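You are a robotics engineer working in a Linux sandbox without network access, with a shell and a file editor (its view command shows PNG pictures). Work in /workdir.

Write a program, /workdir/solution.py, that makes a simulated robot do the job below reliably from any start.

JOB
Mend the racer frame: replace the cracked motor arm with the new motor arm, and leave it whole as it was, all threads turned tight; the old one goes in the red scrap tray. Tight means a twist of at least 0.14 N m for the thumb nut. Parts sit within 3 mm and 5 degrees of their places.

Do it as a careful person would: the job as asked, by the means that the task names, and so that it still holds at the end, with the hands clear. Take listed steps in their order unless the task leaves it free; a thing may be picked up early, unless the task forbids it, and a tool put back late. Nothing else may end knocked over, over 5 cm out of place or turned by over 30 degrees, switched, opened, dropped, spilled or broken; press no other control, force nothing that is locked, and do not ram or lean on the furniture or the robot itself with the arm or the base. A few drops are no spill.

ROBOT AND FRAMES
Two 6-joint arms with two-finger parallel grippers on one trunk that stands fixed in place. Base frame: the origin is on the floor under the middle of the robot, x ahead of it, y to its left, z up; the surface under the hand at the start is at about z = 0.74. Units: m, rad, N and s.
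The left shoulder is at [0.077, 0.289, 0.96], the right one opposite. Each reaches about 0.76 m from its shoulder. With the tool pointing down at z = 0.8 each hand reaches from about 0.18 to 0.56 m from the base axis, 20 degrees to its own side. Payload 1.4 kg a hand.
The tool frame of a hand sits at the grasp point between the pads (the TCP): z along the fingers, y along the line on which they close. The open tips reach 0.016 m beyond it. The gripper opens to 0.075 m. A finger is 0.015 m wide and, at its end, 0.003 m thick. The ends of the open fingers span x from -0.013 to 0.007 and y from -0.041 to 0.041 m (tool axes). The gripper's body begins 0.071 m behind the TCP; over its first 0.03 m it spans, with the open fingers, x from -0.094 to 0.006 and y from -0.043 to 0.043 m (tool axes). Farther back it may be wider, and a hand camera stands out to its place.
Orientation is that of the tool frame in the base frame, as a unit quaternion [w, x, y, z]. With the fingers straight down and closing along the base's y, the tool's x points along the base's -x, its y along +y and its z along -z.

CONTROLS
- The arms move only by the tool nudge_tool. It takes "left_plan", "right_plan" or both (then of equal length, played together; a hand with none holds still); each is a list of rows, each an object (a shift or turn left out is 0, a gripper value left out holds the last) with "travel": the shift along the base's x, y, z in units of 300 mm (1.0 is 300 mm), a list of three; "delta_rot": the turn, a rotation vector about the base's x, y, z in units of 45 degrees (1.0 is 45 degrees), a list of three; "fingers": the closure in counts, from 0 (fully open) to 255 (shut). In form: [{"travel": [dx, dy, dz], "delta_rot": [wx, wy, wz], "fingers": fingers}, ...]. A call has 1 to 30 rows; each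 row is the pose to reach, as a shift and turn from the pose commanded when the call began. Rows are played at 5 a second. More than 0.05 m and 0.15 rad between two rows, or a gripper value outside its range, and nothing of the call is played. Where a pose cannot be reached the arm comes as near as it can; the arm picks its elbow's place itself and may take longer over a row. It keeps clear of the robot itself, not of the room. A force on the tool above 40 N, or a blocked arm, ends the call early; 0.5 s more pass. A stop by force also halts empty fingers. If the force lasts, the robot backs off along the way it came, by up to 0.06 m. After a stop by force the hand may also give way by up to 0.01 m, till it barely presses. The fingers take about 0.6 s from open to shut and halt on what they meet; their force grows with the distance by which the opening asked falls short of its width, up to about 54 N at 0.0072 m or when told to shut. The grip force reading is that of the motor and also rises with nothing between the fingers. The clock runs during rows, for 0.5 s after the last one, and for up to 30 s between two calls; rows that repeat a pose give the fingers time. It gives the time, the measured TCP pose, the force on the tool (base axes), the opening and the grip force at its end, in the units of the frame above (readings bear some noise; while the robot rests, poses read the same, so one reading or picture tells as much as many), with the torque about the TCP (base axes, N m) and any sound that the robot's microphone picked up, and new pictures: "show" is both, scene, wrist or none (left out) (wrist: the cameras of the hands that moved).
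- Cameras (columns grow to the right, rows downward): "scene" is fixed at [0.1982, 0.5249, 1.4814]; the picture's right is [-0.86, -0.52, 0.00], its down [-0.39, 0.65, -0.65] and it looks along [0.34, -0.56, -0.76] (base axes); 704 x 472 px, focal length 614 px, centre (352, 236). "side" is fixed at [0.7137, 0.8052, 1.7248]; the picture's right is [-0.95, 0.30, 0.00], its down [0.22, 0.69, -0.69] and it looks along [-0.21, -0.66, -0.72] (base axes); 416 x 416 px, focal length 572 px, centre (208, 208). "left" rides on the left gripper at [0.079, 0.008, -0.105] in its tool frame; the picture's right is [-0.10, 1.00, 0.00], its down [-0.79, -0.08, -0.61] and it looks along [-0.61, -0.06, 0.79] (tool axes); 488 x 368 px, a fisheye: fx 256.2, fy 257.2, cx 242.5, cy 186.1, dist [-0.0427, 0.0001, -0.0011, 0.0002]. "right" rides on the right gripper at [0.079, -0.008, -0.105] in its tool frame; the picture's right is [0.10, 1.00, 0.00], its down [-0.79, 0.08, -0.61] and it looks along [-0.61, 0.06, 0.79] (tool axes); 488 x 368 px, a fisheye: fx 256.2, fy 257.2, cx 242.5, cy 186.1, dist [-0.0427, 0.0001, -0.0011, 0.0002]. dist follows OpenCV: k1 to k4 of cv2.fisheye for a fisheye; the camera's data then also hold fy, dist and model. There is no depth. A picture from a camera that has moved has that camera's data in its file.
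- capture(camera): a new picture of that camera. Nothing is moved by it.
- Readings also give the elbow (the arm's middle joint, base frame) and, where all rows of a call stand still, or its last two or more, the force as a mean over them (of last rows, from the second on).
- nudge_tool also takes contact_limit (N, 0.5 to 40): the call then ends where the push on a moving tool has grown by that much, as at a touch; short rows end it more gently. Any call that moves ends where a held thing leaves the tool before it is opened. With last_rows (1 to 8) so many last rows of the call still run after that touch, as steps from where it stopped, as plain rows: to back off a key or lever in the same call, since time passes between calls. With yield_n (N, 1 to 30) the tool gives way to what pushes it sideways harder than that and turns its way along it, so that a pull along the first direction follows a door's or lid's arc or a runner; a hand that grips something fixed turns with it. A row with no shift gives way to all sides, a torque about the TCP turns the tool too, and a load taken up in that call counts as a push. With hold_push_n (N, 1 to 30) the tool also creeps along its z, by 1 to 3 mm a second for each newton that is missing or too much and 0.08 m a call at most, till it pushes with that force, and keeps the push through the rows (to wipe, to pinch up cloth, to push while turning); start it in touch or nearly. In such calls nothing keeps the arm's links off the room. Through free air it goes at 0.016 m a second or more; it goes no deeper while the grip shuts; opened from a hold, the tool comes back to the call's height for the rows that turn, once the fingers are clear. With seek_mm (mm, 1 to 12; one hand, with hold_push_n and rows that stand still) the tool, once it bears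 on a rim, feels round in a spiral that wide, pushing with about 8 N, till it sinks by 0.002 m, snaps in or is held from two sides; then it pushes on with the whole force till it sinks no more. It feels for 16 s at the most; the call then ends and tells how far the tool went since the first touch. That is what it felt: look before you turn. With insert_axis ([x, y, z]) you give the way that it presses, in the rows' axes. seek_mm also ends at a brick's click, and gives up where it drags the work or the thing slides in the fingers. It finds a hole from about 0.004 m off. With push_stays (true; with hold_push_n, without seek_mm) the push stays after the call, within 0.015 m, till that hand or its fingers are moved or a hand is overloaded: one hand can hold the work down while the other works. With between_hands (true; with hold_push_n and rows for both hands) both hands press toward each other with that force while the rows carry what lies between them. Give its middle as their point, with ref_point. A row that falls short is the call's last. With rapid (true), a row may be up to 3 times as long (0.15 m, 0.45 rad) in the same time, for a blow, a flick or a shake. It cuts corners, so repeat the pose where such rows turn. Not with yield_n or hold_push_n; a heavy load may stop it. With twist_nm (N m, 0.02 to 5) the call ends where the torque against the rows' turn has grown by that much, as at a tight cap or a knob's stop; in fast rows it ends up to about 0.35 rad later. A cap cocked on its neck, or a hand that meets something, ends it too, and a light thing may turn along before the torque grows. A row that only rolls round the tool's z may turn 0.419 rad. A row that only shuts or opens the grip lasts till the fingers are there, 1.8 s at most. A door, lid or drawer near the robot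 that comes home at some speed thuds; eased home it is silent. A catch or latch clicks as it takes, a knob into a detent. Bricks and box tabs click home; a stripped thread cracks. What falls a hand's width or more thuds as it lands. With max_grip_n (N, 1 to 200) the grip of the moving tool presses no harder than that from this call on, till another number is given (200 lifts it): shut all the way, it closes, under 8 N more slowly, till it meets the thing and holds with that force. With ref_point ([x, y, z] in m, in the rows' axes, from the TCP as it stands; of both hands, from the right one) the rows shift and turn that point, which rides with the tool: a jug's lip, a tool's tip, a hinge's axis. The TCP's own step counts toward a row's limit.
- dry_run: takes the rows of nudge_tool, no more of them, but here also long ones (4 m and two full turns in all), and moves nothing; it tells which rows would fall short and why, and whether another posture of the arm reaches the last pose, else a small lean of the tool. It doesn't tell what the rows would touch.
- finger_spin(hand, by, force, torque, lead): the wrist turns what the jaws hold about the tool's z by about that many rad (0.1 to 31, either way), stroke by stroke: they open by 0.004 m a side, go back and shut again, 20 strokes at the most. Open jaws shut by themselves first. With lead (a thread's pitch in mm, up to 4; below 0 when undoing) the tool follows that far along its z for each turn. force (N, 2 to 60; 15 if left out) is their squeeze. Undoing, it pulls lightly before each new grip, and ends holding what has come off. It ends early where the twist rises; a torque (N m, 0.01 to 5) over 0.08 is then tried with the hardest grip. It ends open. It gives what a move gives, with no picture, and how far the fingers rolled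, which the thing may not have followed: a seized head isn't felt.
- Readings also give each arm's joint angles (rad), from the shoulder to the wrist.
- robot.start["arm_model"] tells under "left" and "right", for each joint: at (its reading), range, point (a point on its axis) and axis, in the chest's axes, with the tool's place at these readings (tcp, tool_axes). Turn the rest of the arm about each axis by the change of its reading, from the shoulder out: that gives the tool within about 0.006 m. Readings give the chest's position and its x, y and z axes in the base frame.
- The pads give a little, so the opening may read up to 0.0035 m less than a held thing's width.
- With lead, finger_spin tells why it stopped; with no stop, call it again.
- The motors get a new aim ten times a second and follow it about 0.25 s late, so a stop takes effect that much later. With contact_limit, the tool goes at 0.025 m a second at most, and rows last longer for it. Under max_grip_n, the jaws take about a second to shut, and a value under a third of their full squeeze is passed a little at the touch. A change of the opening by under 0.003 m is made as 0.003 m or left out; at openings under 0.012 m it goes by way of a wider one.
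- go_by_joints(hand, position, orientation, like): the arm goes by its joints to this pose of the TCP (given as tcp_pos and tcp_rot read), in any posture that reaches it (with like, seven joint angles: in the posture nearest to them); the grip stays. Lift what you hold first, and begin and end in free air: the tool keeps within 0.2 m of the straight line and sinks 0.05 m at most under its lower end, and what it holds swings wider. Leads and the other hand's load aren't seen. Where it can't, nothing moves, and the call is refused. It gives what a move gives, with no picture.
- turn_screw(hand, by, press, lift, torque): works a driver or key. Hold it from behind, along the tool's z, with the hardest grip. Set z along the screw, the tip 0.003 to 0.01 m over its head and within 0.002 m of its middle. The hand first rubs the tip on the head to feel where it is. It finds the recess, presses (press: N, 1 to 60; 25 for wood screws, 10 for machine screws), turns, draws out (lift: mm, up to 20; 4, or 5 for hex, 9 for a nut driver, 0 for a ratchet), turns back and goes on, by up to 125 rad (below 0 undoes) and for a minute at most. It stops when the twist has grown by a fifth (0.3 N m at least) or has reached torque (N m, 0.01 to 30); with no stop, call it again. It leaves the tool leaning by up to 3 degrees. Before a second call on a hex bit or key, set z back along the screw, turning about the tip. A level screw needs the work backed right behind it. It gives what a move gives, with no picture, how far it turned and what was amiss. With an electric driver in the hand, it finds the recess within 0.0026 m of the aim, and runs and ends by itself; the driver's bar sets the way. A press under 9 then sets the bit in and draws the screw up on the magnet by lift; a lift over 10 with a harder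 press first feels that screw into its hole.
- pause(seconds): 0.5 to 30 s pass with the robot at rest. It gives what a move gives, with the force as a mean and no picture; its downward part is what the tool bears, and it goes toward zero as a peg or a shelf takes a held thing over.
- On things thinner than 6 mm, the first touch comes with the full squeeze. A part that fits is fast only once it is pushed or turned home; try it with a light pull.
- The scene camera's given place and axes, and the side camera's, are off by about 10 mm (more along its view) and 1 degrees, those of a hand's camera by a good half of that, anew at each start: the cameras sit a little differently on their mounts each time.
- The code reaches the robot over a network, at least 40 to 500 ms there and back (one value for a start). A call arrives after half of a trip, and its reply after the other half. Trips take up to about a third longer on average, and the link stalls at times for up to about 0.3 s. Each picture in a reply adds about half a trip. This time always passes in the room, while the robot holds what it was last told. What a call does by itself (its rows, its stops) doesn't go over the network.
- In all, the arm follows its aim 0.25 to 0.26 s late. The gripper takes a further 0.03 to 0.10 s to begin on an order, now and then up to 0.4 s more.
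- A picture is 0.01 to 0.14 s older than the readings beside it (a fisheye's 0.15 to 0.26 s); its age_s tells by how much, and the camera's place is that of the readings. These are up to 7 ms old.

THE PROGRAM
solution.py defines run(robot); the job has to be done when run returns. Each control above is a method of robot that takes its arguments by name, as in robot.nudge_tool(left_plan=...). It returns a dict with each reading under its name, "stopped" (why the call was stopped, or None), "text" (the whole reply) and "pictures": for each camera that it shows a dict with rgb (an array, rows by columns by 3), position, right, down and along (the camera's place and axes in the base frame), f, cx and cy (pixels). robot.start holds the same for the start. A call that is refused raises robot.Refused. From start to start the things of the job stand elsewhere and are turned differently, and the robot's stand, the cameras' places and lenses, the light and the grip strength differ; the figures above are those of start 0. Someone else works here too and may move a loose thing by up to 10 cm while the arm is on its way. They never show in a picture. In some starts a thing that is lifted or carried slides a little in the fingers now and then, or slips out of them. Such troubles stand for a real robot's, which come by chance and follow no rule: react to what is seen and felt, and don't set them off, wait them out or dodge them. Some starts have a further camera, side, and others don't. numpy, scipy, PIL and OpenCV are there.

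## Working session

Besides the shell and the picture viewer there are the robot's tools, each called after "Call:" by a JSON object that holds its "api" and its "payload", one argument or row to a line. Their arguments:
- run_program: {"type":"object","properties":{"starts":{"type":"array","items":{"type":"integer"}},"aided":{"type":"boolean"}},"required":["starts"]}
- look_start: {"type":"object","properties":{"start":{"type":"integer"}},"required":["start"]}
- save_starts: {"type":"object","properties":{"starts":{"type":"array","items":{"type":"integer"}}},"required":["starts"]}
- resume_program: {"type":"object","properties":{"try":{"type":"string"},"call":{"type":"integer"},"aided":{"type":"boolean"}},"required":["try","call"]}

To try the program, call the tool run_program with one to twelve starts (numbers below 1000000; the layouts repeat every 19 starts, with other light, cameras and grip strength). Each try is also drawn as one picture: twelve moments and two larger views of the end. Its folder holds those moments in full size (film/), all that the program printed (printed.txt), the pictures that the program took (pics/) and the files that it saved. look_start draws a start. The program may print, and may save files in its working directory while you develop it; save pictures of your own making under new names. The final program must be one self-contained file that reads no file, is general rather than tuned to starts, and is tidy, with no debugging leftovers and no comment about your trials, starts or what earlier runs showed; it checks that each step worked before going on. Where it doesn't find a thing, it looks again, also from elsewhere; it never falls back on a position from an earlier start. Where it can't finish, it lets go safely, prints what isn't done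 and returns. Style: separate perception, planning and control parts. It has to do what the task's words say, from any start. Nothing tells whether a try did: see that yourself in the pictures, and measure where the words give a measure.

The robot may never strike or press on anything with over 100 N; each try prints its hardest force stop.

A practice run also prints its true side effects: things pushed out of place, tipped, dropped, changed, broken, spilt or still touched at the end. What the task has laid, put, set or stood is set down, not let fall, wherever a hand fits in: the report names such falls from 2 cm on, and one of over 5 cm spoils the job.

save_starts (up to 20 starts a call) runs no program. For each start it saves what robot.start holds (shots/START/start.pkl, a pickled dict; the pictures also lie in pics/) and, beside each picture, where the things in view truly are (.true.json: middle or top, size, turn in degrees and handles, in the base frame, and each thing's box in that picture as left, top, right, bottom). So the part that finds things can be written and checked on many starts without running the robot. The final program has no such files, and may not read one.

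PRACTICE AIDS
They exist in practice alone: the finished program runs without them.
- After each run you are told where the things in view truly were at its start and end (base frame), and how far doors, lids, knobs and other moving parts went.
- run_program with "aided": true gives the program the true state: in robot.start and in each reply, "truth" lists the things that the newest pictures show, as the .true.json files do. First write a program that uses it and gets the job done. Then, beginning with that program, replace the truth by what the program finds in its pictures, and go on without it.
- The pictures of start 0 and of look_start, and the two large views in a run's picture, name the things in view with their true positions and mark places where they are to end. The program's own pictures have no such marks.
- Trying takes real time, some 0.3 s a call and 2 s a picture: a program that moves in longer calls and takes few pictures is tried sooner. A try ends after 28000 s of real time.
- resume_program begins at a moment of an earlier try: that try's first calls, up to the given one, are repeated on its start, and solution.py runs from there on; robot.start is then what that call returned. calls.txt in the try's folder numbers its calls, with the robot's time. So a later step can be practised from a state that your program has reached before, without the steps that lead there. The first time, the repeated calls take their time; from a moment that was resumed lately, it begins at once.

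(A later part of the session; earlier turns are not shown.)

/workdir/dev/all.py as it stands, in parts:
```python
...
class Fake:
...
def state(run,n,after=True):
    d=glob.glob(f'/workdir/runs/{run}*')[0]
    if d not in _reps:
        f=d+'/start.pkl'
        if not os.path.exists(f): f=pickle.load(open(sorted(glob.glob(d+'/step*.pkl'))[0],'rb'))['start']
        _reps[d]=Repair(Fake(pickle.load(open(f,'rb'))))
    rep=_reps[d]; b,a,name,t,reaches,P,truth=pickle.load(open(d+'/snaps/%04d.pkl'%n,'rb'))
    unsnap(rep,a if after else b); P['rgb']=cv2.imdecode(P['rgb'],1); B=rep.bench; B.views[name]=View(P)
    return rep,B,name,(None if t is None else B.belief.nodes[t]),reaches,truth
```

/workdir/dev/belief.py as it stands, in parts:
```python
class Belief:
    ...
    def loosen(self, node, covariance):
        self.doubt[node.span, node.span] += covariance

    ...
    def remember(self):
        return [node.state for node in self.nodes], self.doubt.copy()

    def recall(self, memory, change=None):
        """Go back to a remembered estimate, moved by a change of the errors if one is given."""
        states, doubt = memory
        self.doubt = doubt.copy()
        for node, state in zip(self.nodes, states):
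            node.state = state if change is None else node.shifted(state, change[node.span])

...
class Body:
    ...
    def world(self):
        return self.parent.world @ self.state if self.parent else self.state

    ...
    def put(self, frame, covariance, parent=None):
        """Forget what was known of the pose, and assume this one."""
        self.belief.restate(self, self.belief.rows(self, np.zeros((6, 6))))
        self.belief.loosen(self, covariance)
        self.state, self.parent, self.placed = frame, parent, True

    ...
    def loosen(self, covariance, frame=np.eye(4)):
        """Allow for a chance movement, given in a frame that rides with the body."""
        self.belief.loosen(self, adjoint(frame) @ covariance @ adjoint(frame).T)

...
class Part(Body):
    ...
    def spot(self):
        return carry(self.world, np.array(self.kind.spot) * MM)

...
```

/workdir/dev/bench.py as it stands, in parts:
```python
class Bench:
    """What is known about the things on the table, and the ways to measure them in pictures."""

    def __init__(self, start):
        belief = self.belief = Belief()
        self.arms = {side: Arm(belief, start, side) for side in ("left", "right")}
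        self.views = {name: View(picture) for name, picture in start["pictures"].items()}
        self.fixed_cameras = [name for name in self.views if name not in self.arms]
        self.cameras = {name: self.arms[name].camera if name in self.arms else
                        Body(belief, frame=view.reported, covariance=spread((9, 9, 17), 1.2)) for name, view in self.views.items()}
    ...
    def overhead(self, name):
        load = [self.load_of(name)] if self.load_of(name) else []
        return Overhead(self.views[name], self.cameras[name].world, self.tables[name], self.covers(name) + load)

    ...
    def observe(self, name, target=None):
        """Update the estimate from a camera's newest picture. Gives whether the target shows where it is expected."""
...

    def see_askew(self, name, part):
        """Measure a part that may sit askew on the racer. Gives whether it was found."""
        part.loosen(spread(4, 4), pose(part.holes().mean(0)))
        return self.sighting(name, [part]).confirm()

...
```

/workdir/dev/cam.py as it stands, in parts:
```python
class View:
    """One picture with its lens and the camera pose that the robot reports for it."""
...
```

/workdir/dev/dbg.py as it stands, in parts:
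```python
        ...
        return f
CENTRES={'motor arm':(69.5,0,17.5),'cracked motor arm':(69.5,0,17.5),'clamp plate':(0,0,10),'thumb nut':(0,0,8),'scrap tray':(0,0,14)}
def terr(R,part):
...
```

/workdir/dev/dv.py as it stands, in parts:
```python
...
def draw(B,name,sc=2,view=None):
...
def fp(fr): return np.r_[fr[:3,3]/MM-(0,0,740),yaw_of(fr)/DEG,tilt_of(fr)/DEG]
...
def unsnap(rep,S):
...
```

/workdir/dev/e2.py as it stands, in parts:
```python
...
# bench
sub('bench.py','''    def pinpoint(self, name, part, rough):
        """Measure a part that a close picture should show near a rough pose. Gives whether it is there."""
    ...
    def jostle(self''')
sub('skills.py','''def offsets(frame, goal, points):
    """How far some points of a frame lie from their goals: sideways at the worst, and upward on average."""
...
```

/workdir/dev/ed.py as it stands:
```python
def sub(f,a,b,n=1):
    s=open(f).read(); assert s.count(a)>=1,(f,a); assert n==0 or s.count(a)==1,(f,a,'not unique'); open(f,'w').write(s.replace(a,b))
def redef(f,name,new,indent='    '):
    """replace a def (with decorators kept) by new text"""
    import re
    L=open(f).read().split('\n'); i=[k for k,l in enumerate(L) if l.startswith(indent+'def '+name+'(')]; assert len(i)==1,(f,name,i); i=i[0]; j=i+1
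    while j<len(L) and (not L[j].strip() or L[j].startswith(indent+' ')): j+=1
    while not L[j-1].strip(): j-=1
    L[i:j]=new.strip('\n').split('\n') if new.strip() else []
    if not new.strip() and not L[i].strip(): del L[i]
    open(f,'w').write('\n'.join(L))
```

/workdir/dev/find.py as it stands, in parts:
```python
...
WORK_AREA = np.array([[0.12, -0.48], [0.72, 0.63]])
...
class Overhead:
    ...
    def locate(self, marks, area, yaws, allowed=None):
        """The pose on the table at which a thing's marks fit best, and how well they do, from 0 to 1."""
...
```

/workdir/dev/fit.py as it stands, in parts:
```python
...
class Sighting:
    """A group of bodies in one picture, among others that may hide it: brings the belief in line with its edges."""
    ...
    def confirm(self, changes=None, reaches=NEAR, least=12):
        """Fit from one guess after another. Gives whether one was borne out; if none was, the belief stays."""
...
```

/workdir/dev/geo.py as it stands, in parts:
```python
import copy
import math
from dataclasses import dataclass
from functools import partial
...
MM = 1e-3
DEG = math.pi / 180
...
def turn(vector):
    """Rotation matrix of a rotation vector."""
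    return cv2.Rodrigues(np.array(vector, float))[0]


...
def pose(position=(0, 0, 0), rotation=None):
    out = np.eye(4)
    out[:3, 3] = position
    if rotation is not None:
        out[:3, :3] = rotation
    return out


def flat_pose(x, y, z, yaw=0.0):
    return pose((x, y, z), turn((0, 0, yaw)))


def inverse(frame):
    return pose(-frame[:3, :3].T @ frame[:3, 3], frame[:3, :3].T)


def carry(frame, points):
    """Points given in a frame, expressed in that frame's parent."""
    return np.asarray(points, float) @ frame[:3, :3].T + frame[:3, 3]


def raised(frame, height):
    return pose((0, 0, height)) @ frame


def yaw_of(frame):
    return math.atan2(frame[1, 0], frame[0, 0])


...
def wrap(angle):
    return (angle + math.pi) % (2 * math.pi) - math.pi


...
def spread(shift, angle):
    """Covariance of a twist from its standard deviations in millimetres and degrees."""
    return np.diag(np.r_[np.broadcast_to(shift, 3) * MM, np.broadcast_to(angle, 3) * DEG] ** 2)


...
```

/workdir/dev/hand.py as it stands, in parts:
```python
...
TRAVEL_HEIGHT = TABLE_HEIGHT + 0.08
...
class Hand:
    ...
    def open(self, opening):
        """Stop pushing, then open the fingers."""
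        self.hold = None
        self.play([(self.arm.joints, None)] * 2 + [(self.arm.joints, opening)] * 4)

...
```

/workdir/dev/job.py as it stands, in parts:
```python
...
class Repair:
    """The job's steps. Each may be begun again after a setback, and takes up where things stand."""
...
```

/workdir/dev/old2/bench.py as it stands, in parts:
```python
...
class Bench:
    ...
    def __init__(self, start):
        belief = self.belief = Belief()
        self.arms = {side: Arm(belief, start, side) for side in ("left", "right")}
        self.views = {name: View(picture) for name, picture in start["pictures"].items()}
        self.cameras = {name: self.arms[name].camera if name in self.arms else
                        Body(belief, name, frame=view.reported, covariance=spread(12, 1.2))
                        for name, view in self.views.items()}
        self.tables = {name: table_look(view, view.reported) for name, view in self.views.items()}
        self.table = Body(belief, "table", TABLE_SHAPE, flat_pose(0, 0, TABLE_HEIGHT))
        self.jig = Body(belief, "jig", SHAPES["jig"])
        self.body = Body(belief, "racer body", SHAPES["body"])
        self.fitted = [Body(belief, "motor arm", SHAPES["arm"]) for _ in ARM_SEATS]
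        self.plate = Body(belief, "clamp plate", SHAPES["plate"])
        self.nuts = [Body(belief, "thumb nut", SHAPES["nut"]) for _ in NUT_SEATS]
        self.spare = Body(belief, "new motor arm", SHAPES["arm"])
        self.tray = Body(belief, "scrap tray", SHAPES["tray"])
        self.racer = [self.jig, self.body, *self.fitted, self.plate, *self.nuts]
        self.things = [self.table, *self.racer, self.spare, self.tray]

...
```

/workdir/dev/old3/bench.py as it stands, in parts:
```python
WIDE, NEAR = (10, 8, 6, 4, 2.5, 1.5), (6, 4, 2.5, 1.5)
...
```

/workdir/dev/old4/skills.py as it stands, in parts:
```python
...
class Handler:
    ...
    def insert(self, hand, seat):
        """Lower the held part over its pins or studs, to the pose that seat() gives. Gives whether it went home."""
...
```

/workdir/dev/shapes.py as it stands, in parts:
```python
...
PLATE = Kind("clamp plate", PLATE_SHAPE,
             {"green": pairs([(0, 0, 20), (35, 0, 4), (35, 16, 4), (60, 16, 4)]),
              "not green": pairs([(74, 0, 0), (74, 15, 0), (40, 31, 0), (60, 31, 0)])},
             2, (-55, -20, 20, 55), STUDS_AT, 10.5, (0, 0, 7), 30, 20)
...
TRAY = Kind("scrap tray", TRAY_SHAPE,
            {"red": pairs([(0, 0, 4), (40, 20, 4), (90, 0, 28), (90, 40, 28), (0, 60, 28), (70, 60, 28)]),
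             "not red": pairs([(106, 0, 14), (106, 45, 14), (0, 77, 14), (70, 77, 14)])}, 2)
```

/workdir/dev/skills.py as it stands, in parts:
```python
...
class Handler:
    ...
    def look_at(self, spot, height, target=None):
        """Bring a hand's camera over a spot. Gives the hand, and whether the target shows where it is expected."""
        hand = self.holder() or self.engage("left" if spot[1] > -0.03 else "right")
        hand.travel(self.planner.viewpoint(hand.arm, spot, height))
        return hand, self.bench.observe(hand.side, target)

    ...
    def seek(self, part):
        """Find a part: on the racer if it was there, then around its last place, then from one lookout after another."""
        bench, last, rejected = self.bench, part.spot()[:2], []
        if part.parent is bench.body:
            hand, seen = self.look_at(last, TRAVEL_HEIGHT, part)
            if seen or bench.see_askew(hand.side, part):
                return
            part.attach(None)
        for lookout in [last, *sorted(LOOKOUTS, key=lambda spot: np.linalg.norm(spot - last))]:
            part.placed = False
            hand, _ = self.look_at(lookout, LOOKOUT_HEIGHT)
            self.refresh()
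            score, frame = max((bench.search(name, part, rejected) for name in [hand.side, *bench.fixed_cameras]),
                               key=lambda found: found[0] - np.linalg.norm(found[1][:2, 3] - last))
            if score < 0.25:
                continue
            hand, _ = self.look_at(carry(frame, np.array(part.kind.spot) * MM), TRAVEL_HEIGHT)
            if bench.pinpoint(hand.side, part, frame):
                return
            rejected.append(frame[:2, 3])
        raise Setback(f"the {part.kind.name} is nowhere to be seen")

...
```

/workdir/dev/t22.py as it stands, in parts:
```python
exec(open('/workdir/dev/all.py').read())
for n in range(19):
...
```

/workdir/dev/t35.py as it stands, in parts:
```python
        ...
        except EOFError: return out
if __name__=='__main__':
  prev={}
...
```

View /workdir/v/s.png

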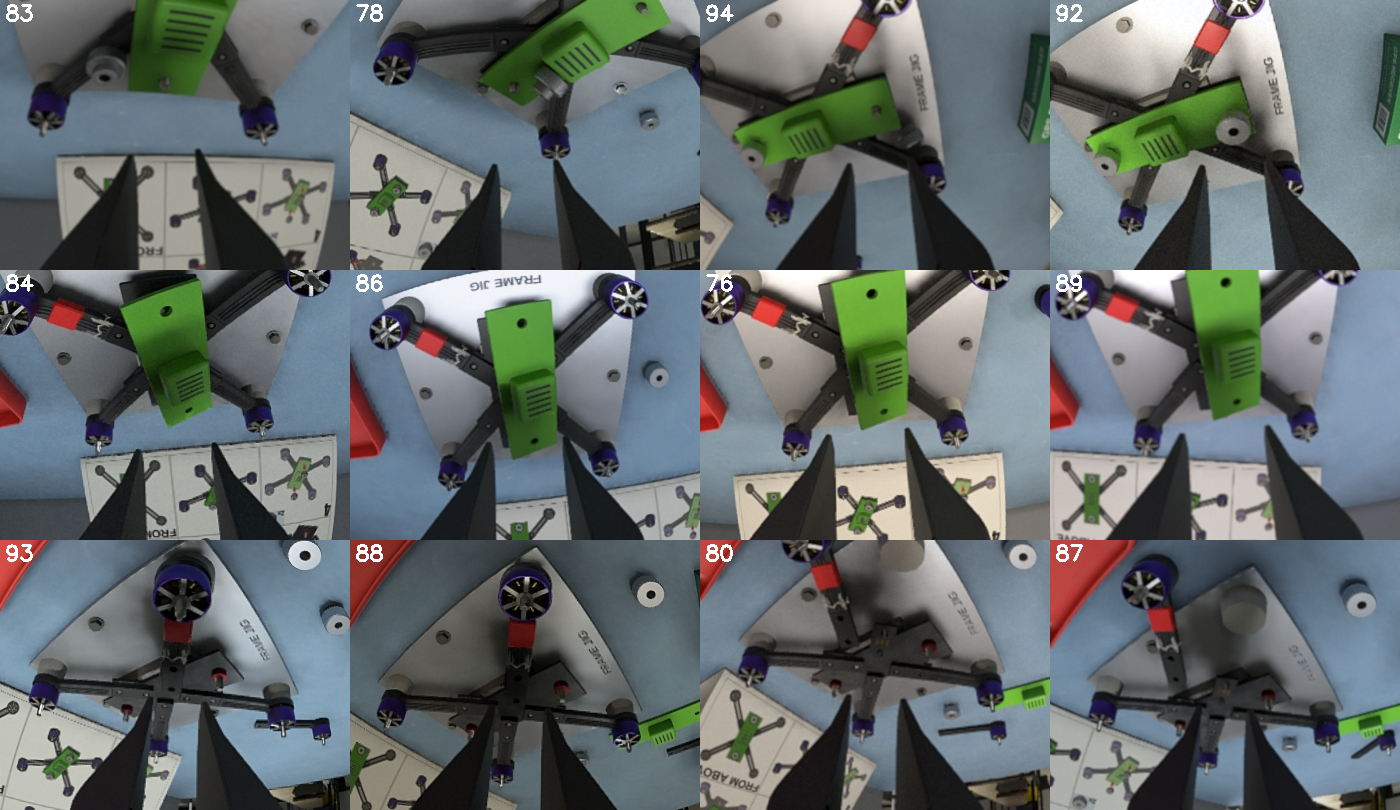

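```bash
cd /workdir/dev; cat solids.py find.py cam.py
```

```text
# Typical look of each material: log brightness, log blue over red, log green over the other two.
LOOKS = {"table": (4.85, 0.29, 0.0), "metal": (5.0, 0.0, 0.0), "dark": (3.9, 0.0, 0.0), "black": (3.2, 0.0, 0.0),
         "green": (4.5, -0.55, 0.8), "purple": (4.15, 0.65, -0.7), "red": (4.65, -1.2, -0.6), "shiny": (4.6, 0.0, 0.0)}
MATERIALS = list(LOOKS) + ["unknown"]
SHINY, UNKNOWN = MATERIALS.index("shiny"), MATERIALS.index("unknown")
LOOK_TABLE = np.array(list(LOOKS.values()))
LOOK_SPREAD = np.array([0.45, 0.12, 0.12])
EDGE_STEP = 2 * MM


def look_of(rgb):
    """Brightness and two hue measures, on log scales so that shade and colour cast become offsets."""
    red, green, blue = np.moveaxis(np.log(rgb + 8.0), -1, 0)
    return np.stack([np.log(rgb.mean(-1) + 8.0), blue - red, green - (red + blue) / 2], -1)


def circle(x, y, z, radius, count=None):
    """Points and tangents around a level circle."""
    count = count or max(12, round(2 * math.pi * radius / EDGE_STEP * 1.5))
    angles = np.arange(count) * 2 * math.pi / count
    spokes = np.column_stack([np.cos(angles), np.sin(angles), np.zeros(count)])
    return (x, y, z) + spokes * radius, np.cross((0, 0, 1), spokes)


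class Solid:
    """A convex piece of a model, perhaps with upright holes, and sample points along its sharp edges."""

    def __init__(self, corners, material, lines=(), holes=()):
        corners = np.asarray(corners, float)
        self.planes = np.unique(ConvexHull(corners).equations.round(9), axis=0)
        self.middle = (corners.min(0) + corners.max(0)) / 2
        self.radius = np.linalg.norm(corners - self.middle, axis=1).max()
        self.material, self.holes = MATERIALS.index(material), np.array(holes).reshape(-1, 3) * MM
        edges = [(np.empty((0, 3)), np.empty((0, 3)))]
        for start, end in lines:
            count = max(1, round(np.linalg.norm(end - start) / EDGE_STEP))
            edges.append((start + ((np.arange(count) + 0.5) / count)[:, None] * (end - start),
                          np.tile(unit(end - start), (count, 1))))
        edges += [circle(x, y, z, radius) for x, y, radius in self.holes for z in (corners[:, 2].min(), corners[:, 2].max())]
        self.points, self.tangents = map(np.vstack, zip(*edges))

    def edges(self, eye):
        return self.points, self.tangents

    def hits(self, eye, rays):
        """Which rays from the eye meet the solid, and how far they run before they do."""
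        offset = self.middle - eye
        along = rays @ offset
        near = np.flatnonzero((offset @ offset - along ** 2 < self.radius ** 2) & (along > -self.radius))
        if not len(near):
            return near, near
        rays = rays[near]
        slope = rays @ self.planes[:, :3].T + 1e-12
        crossing = -(self.planes[:, :3] @ eye + self.planes[:, 3]) / slope
        enter = np.where(slope < 0, crossing, -np.inf).max(1)
        leave = np.where(slope > 0, crossing, np.inf).min(1)
        for x, y, radius in self.holes:
            spot = eye[:2] + enter[:, None] * rays[:, :2] - (x, y)
            room = np.maximum(radius ** 2 - (spot ** 2).sum(1), 0)
            speed, drift = (rays[:, :2] ** 2).sum(1) + 1e-12, (spot * rays[:, :2]).sum(1)
            enter = enter + (room > 0) * (np.sqrt(drift ** 2 + speed * room) - drift) / speed
        met = (enter < leave) & (enter > 0)
        return near[met], enter[met]


class Block(Solid):
    """An upright box, given by its spans in millimetres and a turn about z."""

    def __init__(self, xs, ys, zs, material, yaw=0.0, holes=()):
        ring = [(xs[0], ys[0]), (xs[1], ys[0]), (xs[1], ys[1]), (xs[0], ys[1])]
        low, high = (np.array([(x, y, z) for x, y in ring]) * MM @ turn((0, 0, yaw)).T for z in zs)
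        lines = [(rim[i - 1], rim[i]) for rim in (low, high) for i in range(4)] + list(zip(low, high))
        super().__init__(np.vstack([low, high]), material, () if material in ("unknown", "table") else lines, holes)


class Drum(Solid):
    """An upright cylinder, given in millimetres."""

    def __init__(self, x, y, radius, zs, material):
        self.axis, self.rim, self.zs = np.array([x, y]) * MM, radius * MM, np.array(zs) * MM
        super().__init__(np.vstack([circle(*self.axis, z, self.rim * 1.006, 20)[0] for z in self.zs]), material)
        if self.material != UNKNOWN:
            self.points, self.tangents = map(np.vstack, zip(*[circle(*self.axis, z, self.rim) for z in self.zs]))

    def edges(self, eye):
        offset = eye[:2] - self.axis
        count = round((self.zs[1] - self.zs[0]) / EDGE_STEP * 1.5)
        if self.material == UNKNOWN or not count or np.linalg.norm(offset) < 1.5 * self.rim:
            return self.points, self.tangents
        half = math.acos(self.rim / np.linalg.norm(offset))
        heights = self.zs[0] + (np.arange(count) + 0.5) / count * (self.zs[1] - self.zs[0])
        sides = [(self.axis[0] + self.rim * math.cos(angle), self.axis[1] + self.rim * math.sin(angle), z)
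                 for angle in math.atan2(offset[1], offset[0]) + np.array([-half, half]) for z in heights]
        return np.vstack([self.points, sides]), np.vstack([self.tangents, np.tile((0, 0, 1), (2 * count, 1))])


def first_hits(shapes, frames, rays):
    """Depth and material of what each camera ray meets first, for shapes at poses in the camera's frame."""
    depth, material = np.full(len(rays), np.inf), np.full(len(rays), UNKNOWN)
    for shape, frame in zip(shapes, frames):
        eye, local = inverse(frame)[:3, 3], rays @ frame[:3, :3]
        for solid in shape:
            which, reach = solid.hits(eye, local)
            nearer = reach < depth[which]
            depth[which[nearer]], material[which[nearer]] = reach[nearer], solid.material
    return depth, material


class Outline:
    """The edges that a picture should show of the first few shapes, each with the change of look expected across it."""

    def __init__(self, view, shapes, frames, count):
        edges = [(*solid.edges(inverse(frames[number])[:3, 3]), number, solid.material)
                 for number in range(count) for solid in shapes[number]]
        self.view = view
        self.points, tangents = (np.vstack([edge[k] for edge in edges]) for k in (0, 1))
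        self.owner, own = (np.concatenate([np.full(len(edge[0]), edge[k]) for edge in edges]) for k in (2, 3))
        seen = self.seen(frames)
        pixels = view.project(seen)
        keep = np.flatnonzero(view.shows(pixels, 7) & (seen[:, 2] > 0))
        ahead = seen[keep] + 1e-4 * np.einsum("eij,ej->ei", frames[self.owner[keep], :3, :3], tangents[keep])
        normals = unit(view.project(ahead) - pixels[keep])[:, ::-1] * (1, -1)
        probes = pixels[keep] + normals * np.array([0, -0.8, 0.8, -2.2, 2.2])[:, None, None]
        depth, material = (hit.reshape(5, -1) for hit in first_hits(shapes, frames, view.rays(probes.reshape(-1, 2))))
        plain = ((depth[0] > np.linalg.norm(seen[keep], axis=1) - 0.7 * MM) & (material[1] != material[2])
                 & (material[1] == material[3]) & (material[2] == material[4])
                 & (material[1:3] == own[keep]).any(0) & (material[1:3] != UNKNOWN).all(0))
        self.points, self.owner, self.normals = self.points[keep[plain]], self.owner[keep[plain]], normals[plain]
        sides = material[1:3, plain]
        self.either_way = (sides == SHINY).any(0)
        change = LOOK_TABLE[sides[1]] - LOOK_TABLE[sides[0]]
        weights = change / LOOK_SPREAD ** 2
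        self.weights = weights / (weights * change).sum(1, keepdims=True)

    def thin_out(self, most):
        step = max(1, math.ceil(len(self.points) / most))
        for name in ("points", "owner", "normals", "either_way", "weights"):
            setattr(self, name, getattr(self, name)[::step])

    def seen(self, frames):
        frames = frames[self.owner]
        return np.einsum("eij,ej->ei", frames[:, :3, :3], self.points) + frames[:, :3, 3]

    def _rise(self, change):
        """How much of the expected change of look is there, for changes of the shape (edges, trials, 3)."""
        return np.where(self.either_way[:, None], np.linalg.norm(change / LOOK_SPREAD, axis=-1),
                        np.einsum("etc,ec->et", change, self.weights))

    def support(self, pixels):
        """How well the picture shows each edge at trial pixels of the shape (edges, trials, 2), from 0 to 1."""
        step = 1.8 * self.normals[:, None]
        change = look_of(self.view.sample(pixels + step)) - look_of(self.view.sample(pixels - step))
        return np.clip(self._rise(change) / 0.6, 0, 1) * self.view.shows(pixels)

    def match(self, frames, reach):
        """The picture's edge near each model edge, within a reach in pixels, and how clear it is."""
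        pixels, rows = self.view.project(self.seen(frames)), np.arange(len(self.points))[:, None]
        steps = np.arange(-reach - 3.5, reach + 3.6, 0.5)
        line = pixels[:, None] + steps[:, None] * self.normals[:, None]
        aside = self.normals[:, None, ::-1] * (1, -1)
        colours = sum(self.view.sample(line + shift * aside) for shift in (-0.8, 0, 0.8)) / 3
        looks = look_of(colours)
        rise = self._rise(looks[:, 6:] - looks[:, :-6])[:, 4:-4]
        score = np.sqrt(np.clip(rise, 0, 1.5)) * np.exp(-0.5 * (steps[7:-7] / (1.3 * reach)) ** 2)
        best = score.argmax(1)[:, None]
        around = colours[rows, best + 7 + np.arange(-5, 6)]
        slope = np.einsum("etc,ec->et", np.diff(around, axis=1), unit(around[:, 8] - around[:, 2]))
        slope = np.maximum(slope - 0.35 * slope.max(1, keepdims=True), 0)
        offset = steps[best[:, 0] + 7] + slope @ np.arange(-2.25, 2.3, 0.5) / (slope.sum(1) + 1e-9)
        return pixels + offset[:, None] * self.normals, ramp(rise[rows, best][:, 0], 0.15, 0.5)

    def gaps(self, frames, found):
        """Distance in pixels from each found edge to the model's, and its slope for a twist of the edge's owner."""
        seen = self.seen(frames)
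        pixels = self.view.project(seen + np.vstack([np.zeros(3), np.eye(3) * 1e-6])[:, None])
        gaps = ((pixels - found) * self.normals).sum(-1)
        slope = np.einsum("ie,eij->ej", (gaps[1:] - gaps[0]) / 1e-6, frames[self.owner, :3, :3])
        return gaps[0], np.hstack([slope, np.cross(self.points, slope)])


CELL = 3 * MM
WORK_AREA = np.array([[0.12, -0.48], [0.72, 0.63]])


def table_look(view, camera):
    """The table's look in a picture: the commonest bright hue over the work area."""
    spots = np.stack(np.meshgrid(*(np.linspace(low, high, 60) for low, high in WORK_AREA.T), TABLE_HEIGHT), -1)
    pixels = view.project(carry(inverse(camera), spots[:, :, 0]))
    looks = look_of(view.sample(pixels))[view.shows(pixels)]
    looks = looks[(looks[:, 0] > 4.1) & (np.abs(looks[:, 1] - 0.3) < 0.35) & (np.abs(looks[:, 2]) < 0.2)]
    if len(looks) < 30:
        return np.array(LOOKS["table"])
    crowd = (np.abs(looks[:, 1] - looks[:, 1, None]) < 0.04).sum(1)
    return np.median(looks[np.abs(looks[:, 1] - looks[crowd.argmax(), 1]) < 0.07], axis=0)


class Overhead:
    """A picture seen as from above: how much each spot of the work area looks like each kind of surface."""

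    def __init__(self, view, camera, table, covers=()):
        self.view, self.back = view, inverse(camera)
        shade, blue, green = np.moveaxis(look_of(cv2.GaussianBlur(view.rgb, (0, 0), 0.8)) - table, -1, 0)
        plain = ramp(np.abs(green), 0.25, 0.13)
        red = ramp(blue, -0.6, -0.85) * ramp(green, -0.15, -0.3)
        leaf = ramp(green, 0.2, 0.35) * ramp(blue, -0.3, -0.45)
        wide = np.ones((5, 5))
        self.kinds = {
            "table": plain * ramp(np.abs(blue), 0.17, 0.1) * ramp(shade, -1.2, -0.8),
            "grey": plain * np.maximum(ramp(blue, -0.08, -0.16) * ramp(blue, -0.6, -0.45), ramp(shade, -0.5, -0.9)),
            "black": cv2.dilate(ramp(shade - cv2.blur(shade, (11, 11)), -0.1, -0.35), wide),
            "purple": cv2.blur(cv2.dilate(ramp(green, -0.15, -0.3) * ramp(blue, -0.1, 0.05), wide), (3, 3)),
            "green": leaf, "not green": 1 - leaf, "red": red, "not red": 1 - red}
        self.clear = np.ones(shade.shape, np.float32)
        if covers:
            coarse = np.stack(np.meshgrid(*(np.arange(2, size, 4) for size in shade.shape[::-1])), -1)
            depth = first_hits([c.shape for c in covers], [self.back @ c.world for c in covers], view.rays(coarse.reshape(-1, 2)))[0]
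            free = np.isinf(depth).reshape(coarse.shape[:2]).astype(np.float32)
            self.clear = cv2.resize(cv2.erode(free, np.ones((3, 3))), shade.shape[::-1])

    def layer(self, kind, xs, ys, height, unseen):
        spots = np.stack(np.meshgrid(xs, ys, TABLE_HEIGHT + height, indexing="ij"), -1)[:, :, 0]
        pixels = self.view.project(carry(self.back, spots)).astype(np.float32)
        seen = self.view.shows(pixels) * cv2.remap(self.clear, pixels, None, cv2.INTER_LINEAR)
        return (seen * cv2.remap(self.kinds[kind], pixels, None, cv2.INTER_LINEAR) + (1 - seen) * unseen).astype(np.float32)

    def locate(self, marks, area, yaws, allowed=None):
        """The pose on the table at which a thing's marks fit best, and how well they do, from 0 to 1."""
        border = math.ceil(max(math.hypot(x, y) for spots in marks.values() for x, y, _ in spots) * MM / CELL)
        xs, ys = (np.arange(low - border * CELL, high + border * CELL, CELL) for low, high in np.transpose(area))
        layers = {(kind, z): self.layer(kind, xs, ys, z * MM, 0.45)
                  for kind, spots in marks.items() for z in {spot[2] for spot in spots}}
        xs, ys = xs[border:-border], ys[border:-border]
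        start = np.ones((len(xs), len(ys)), np.float32)
        if allowed:
            start *= allowed(np.stack(np.meshgrid(xs, ys, indexing="ij"), -1))
        best = 0.0, flat_pose(xs[0], ys[0], TABLE_HEIGHT)
        for yaw in yaws:
            score = start.copy()
            for kind, spots in marks.items():
                cells = border + np.round(carry(flat_pose(0, 0, 0, yaw), spots) * MM / CELL).astype(int)
                score *= sum(layers[kind, spot[2]][i:i + len(xs), j:j + len(ys)] for spot, (i, j, _) in zip(spots, cells)) / len(spots)
            score = cv2.blur(score, (3, 3)) / 2 + score / 2
            i, j = np.unravel_index(score.argmax(), score.shape)
            if score[i, j] > best[0]:
                best = float(score[i, j]), flat_pose(xs[i], ys[j], TABLE_HEIGHT, yaw)
        return best


class View:
    """One picture with its lens and the camera pose that the robot reports for it."""

    def __init__(self, picture):
        self.rgb = np.asarray(picture["rgb"], np.float32)
        self.focal = np.array([picture["f"], picture.get("fy", picture["f"])], float)
        self.fisheye = picture.get("model") == "fisheye"
        self.centre = np.array([picture["cx"], picture["cy"]], float) - (0.0 if self.fisheye else 0.5)
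        self.dist = np.asarray(picture["dist"], float) if self.fisheye else np.zeros(4)
        axes = np.column_stack([picture["right"], picture["down"], picture["along"]])
        self.reported = pose(picture["position"], Rotation.from_matrix(axes).as_matrix())

    def _bent(self, angle):
        square = angle * angle
        k = self.dist
        return angle * (1 + square * (k[0] + square * (k[1] + square * (k[2] + square * k[3]))))

    def project(self, points):
        """Pixels of points given in the camera's frame."""
        off_axis = np.hypot(points[..., 0], points[..., 1]) + 1e-12
        if self.fisheye:
            radius = self._bent(np.arctan2(off_axis, points[..., 2]))
        else:
            radius = off_axis / np.maximum(points[..., 2], 1e-6)
        return points[..., :2] * (radius / off_axis)[..., None] * self.focal + self.centre

    def rays(self, pixels):
        """Unit directions of pixels in the camera's frame."""
        plane = (np.asarray(pixels, float) - self.centre) / self.focal
        radius = np.linalg.norm(plane, axis=-1) + 1e-12
        angle = radius.copy() if self.fisheye else np.arctan(radius)
        for _ in range(6 if self.fisheye else 0):
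            angle = np.minimum(angle + radius - self._bent(angle), 1.6)
        return np.concatenate([plane * (np.sin(angle) / radius)[..., None], np.cos(angle)[..., None]], -1)

    def shows(self, pixels, margin=4):
        height, width = self.rgb.shape[:2]
        inside = (pixels >= margin).all(-1) & (pixels[..., 0] < width - margin) & (pixels[..., 1] < height - margin)
        if self.fisheye:
            inside &= np.linalg.norm((pixels - self.centre) / self.focal, axis=-1) < 0.96
        return inside

    def sample(self, pixels):
        """Colours at pixels of the shape (rows, columns, 2)."""
        return cv2.remap(self.rgb, pixels.astype(np.float32), None, cv2.INTER_LINEAR, borderMode=cv2.BORDER_REPLICATE)
```

```bash
cd /workdir/dev; cat > /tmp/e.py <<'E'
import sys; sys.path.insert(0,'/workdir/dev')
from ed import *
redef('bench.py','search','''
    def search(self, name, part, rejected=(), area=WORK_AREA, height=0):
        """Search a picture for a part on the table, or so many millimetres over it. Gives how well it fits, and a rough pose."""
        taken = [*rejected, *(other.spot()[:2] for other in self.parts if other.placed and other is not part
                              and other.kind.holes == part.kind.holes and other.kind is not TRAY)]
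        yaws = np.arange(0, 360 / part.kind.symmetry, 5) * DEG if part.kind.symmetry else [0.0]
        marks = {look: [(x, y, z + height) for x, y, z in spots] for look, spots in part.kind.marks.items()
                 if look != "table" or not height}

        def allowed(spots, yaw):
            spots = spots + carry(flat_pose(0, 0, 0, yaw), np.array(part.kind.spot) * MM)[:2]
            return np.all([np.linalg.norm(spots - spot, axis=-1) > 15 * MM for spot in taken], axis=0)

        score, frame = self.overhead(name).locate(marks, area, yaws, allowed)
        if part.kind.symmetry == 2 and abs(wrap(yaw_of(frame) - yaw_of(part.world))) > 90 * DEG:
            frame = frame @ flat_pose(0, 0, 0, math.pi)
        return score, raised(frame, height * MM)
''')
sub('find.py','''        start = np.ones((len(xs), len(ys)), np.float32)
        if allowed:
            start *= allowed(np.stack(np.meshgrid(xs, ys, indexing="ij"), -1))
''','''        grid = np.stack(np.meshgrid(xs, ys, indexing="ij"), -1)
''')
sub('find.py',"            score = start.copy()\n","            score = np.ones(grid.shape[:2], np.float32) * allowed(grid, yaw)\n")
sub('find.py',"allowed=None):","allowed=lambda spots, yaw: True):")
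sub('skills.py',"rejected.append(frame[:2, 3])","rejected.append(spot[:2])")
sub('skills.py','''            hand, _ = self.look_at(carry(frame, np.array(part.kind.spot) * MM), TRAVEL_HEIGHT)
''','''            spot = carry(frame, np.array(part.kind.spot) * MM)
            hand, _ = self.look_at(spot, TRAVEL_HEIGHT)
''')
redef('bench.py','see_askew','''
    def see_fallen(self, name, part):
        """Search a picture for a part that lies askew on the racer or its jig. Gives whether it was found."""
        part.placed, middle = False, pose(np.array(part.kind.spot) * MM)
        roughs = [self.search(name, part, area=self.jig.world[:2, 3] + [[-0.13], [0.13]], height=height) for height in (8, 22, 36)]
        memory, best, best_worth = self.belief.remember(), None, 0
        for (score, frame), roll in itertools.product(roughs, (0, -20, 20)):
            if score < 0.2 or (roll and part.kind is not PLATE):
                continue
            part.put(inverse(self.body.world) @ frame @ middle @ pose(rotation=turn((roll * DEG, 0, 0))) @ inverse(middle), spread(0, 0), self.body)
            part.loosen(spread((4, 4, 6), (6, 6, 4)), middle)
            sighting = self.sighting(name, [part])
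            if sighting.confirm(reaches=WIDE, least=30) and sighting.agreeing.sum() * sighting.share > best_worth:
                best, best_worth = self.belief.remember(), sighting.agreeing.sum() * sighting.share
            self.belief.recall(memory)
        self.belief.recall(best or memory)
        part.placed = bool(best)
        return part.placed
''')
sub('geo.py',"import math\n","import itertools\nimport math\n")
E
python3 /tmp/e.py; sed -n 1,44p belief.py; ls ../runs/020_start84/pics | tail -4; cat > t61.py <<'E'
exec(open('/workdir/dev/all.py').read())
def dropped(run):
    d=glob.glob(f'/workdir/runs/{run}*')[0]
    S=pickle.load(open(sorted(glob.glob(d+'/step*.pkl'))[-1],'rb')); rep=Repair(Fake(pickle.load(open(S['start'],'rb')))); unsnap(rep,S['snap']); B=rep.bench
    f=sorted(glob.glob(d+'/pics/*_left.png')+glob.glob(d+'/pics/*_right.png'),key=lambda f:int(f.split('/')[-1].split('_')[0]))[-1]
    name=f.split('_')[-1][:-4]; P=dict(pickle.load(open(S['start'],'rb'))['pictures'][name]); P['rgb']=cv2.imread(f)[:,:,::-1]; B.views[name]=View(P)
    part={1:B.nuts[0],2:B.nuts[1],3:B.plate,4:rep.cracked}[S['k']]
    return rep,B,name,part
if __name__=='__main__':
  ims=[]
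  old=Sighting.confirm
  def conf(s,*a,**k):
    r=old(s,*a,**k); print('  %s%d/%d'%('' if r else '!',s.agreeing.sum(),s.expected.sum()),end=''); return r
  for s in (83,78,94,92,84,86,76,89,93,88,80,87):
    rep,B,name,part=dropped('020_start%d'%s); B.observe(name); t=time.time(); Sighting.confirm=conf
    ok=B.see_fallen(name,part); Sighting.confirm=old
    c={'cracked motor arm':(69.5,0,17.5),'clamp plate':(0,0,10),'thumb nut':(0,0,8)}[part.kind.name]
    print('\n',s,ok,fp(part.world@pose(np.array(c)*MM))-np.r_[(B.jig.world[:2,3]-B.jig.world[:2,3].round(2))/MM*0,0,0,0],'jig',fp(B.jig.world)[:2],'%.1fs'%(time.time()-t))
    im=draw(B,name,1)[0:270,70:420].copy(); cv2.putText(im,str(s),(5,20),0,0.7,(255,255,255),2); ims.append(im)
  cv2.imwrite('/workdir/v/s.png',np.vstack([np.hstack(ims[i:i+4]) for i in (0,4,8)]))
E
python3 t61.py
```

```text
class Belief:
    """One joint Gaussian estimate of the errors of the arms and the poses of the cameras and parts."""

    def __init__(self):
        self.nodes, self.doubt = [], np.zeros((0, 0))

    def enrol(self, node, covariance):
        size = len(self.doubt)
        node.span = slice(size, size + len(covariance))
        self.nodes.append(node)
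        self.doubt = np.pad(self.doubt, (0, len(covariance)))
        self.loosen(node, covariance)

    def loosen(self, node, covariance):
        self.doubt[node.span, node.span] += covariance

    def restate(self, node, rows):
        """Let a node's error become this linear function of all the errors."""
        self.doubt[node.span] = rows @ self.doubt
        self.doubt[:, node.span] = self.doubt @ rows.T

    def rows(self, node, matrix):
        out = np.zeros((len(matrix), len(self.doubt)))
        out[:, node.span] = matrix
        return out

    def remember(self):
        return [node.state for node in self.nodes], self.doubt.copy()

    def recall(self, memory, change=None):
        """Go back to a remembered estimate, moved by a change of the errors if one is given."""
        states, doubt = memory
        self.doubt = doubt.copy()
        for node, state in zip(self.nodes, states):
            node.state = state if change is None else node.shifted(state, change[node.span])

    def gain(self, slope, slack):
        return self.doubt @ slope.T @ np.linalg.inv(slope @ self.doubt @ slope.T + slack)

    def explain(self, slope, twist, slack=spread(0.01, 0.01)):
        """The likeliest change of the errors that gives a twist, which depends on them by this slope."""
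        return self.gain(slope, slack) @ twist

    def impose(self, slope, values, deviations):
168_side.json
168_side.png
169_left.json
169_left.png
  !4/17  !27/86  !40/76
 83 False [1136.9   87.9  828.7   -0.9    0.9] jig [543.6  47.3] 0.5s
  !7/49  !0/0  !11/13
 78 False [1101.7  291.2  840.4   -0.7    0.4] jig [527.6 147.1] 0.2s
  !0/31  55/86  67/117
 94 True [431.9  70.2  47.8  -0.9  15.7] jig [488.9  49.5] 0.5s
  !21/24  66/116  71/119
 92 True [422.8  50.8  36.8   0.3   8.3] jig [475.5  44.2] 0.4s
  188/240  217/241  216/241  218/241  216/241  172/247  215/241  197/241  215/241
 84 True [537.   59.   47.2   4.5  18.1] jig [538.6  49.6] 1.6s
  211/250  208/245  211/259  211/249  207/244  228/267  210/248  207/244  214/251
 86 True [479.2  63.   46.2  -0.   16.1] jig [490.9  52.1] 1.4s
  151/253  123/216  145/218  169/230  185/238  197/250  204/225  193/217  199/236
 76 True [524.5  61.1  45.6   0.4  16.6] jig [533.4  48.1] 1.4s
  128/197  147/202  132/212  181/218  146/195  184/224  178/217  173/213  167/227
 89 True [531.8 112.6  45.9  -0.2  14.7] jig [544.7  98.8] 1.4s
  73/89  87/92  57/94
 93 True [ 485.7   42.2   42.8 -130.3    4.5] jig [539.4 100.5] 0.7s
  78/89  86/93  87/95
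 88 True [ 426.3   42.5   43.5 -131.8    2.1] jig [483.9 100.3] 0.7s
  !5/62  !2/65  65/78
 80 True [ 499.6   60.6   39.7 -120.5   16.2] jig [534.8 148.9] 1.0s
  118/152  110/150  !2/122
 87 True [ 510.9   -1.2   23.  -125.3    6.5] jig [536.9  98.6] 1.0s
```

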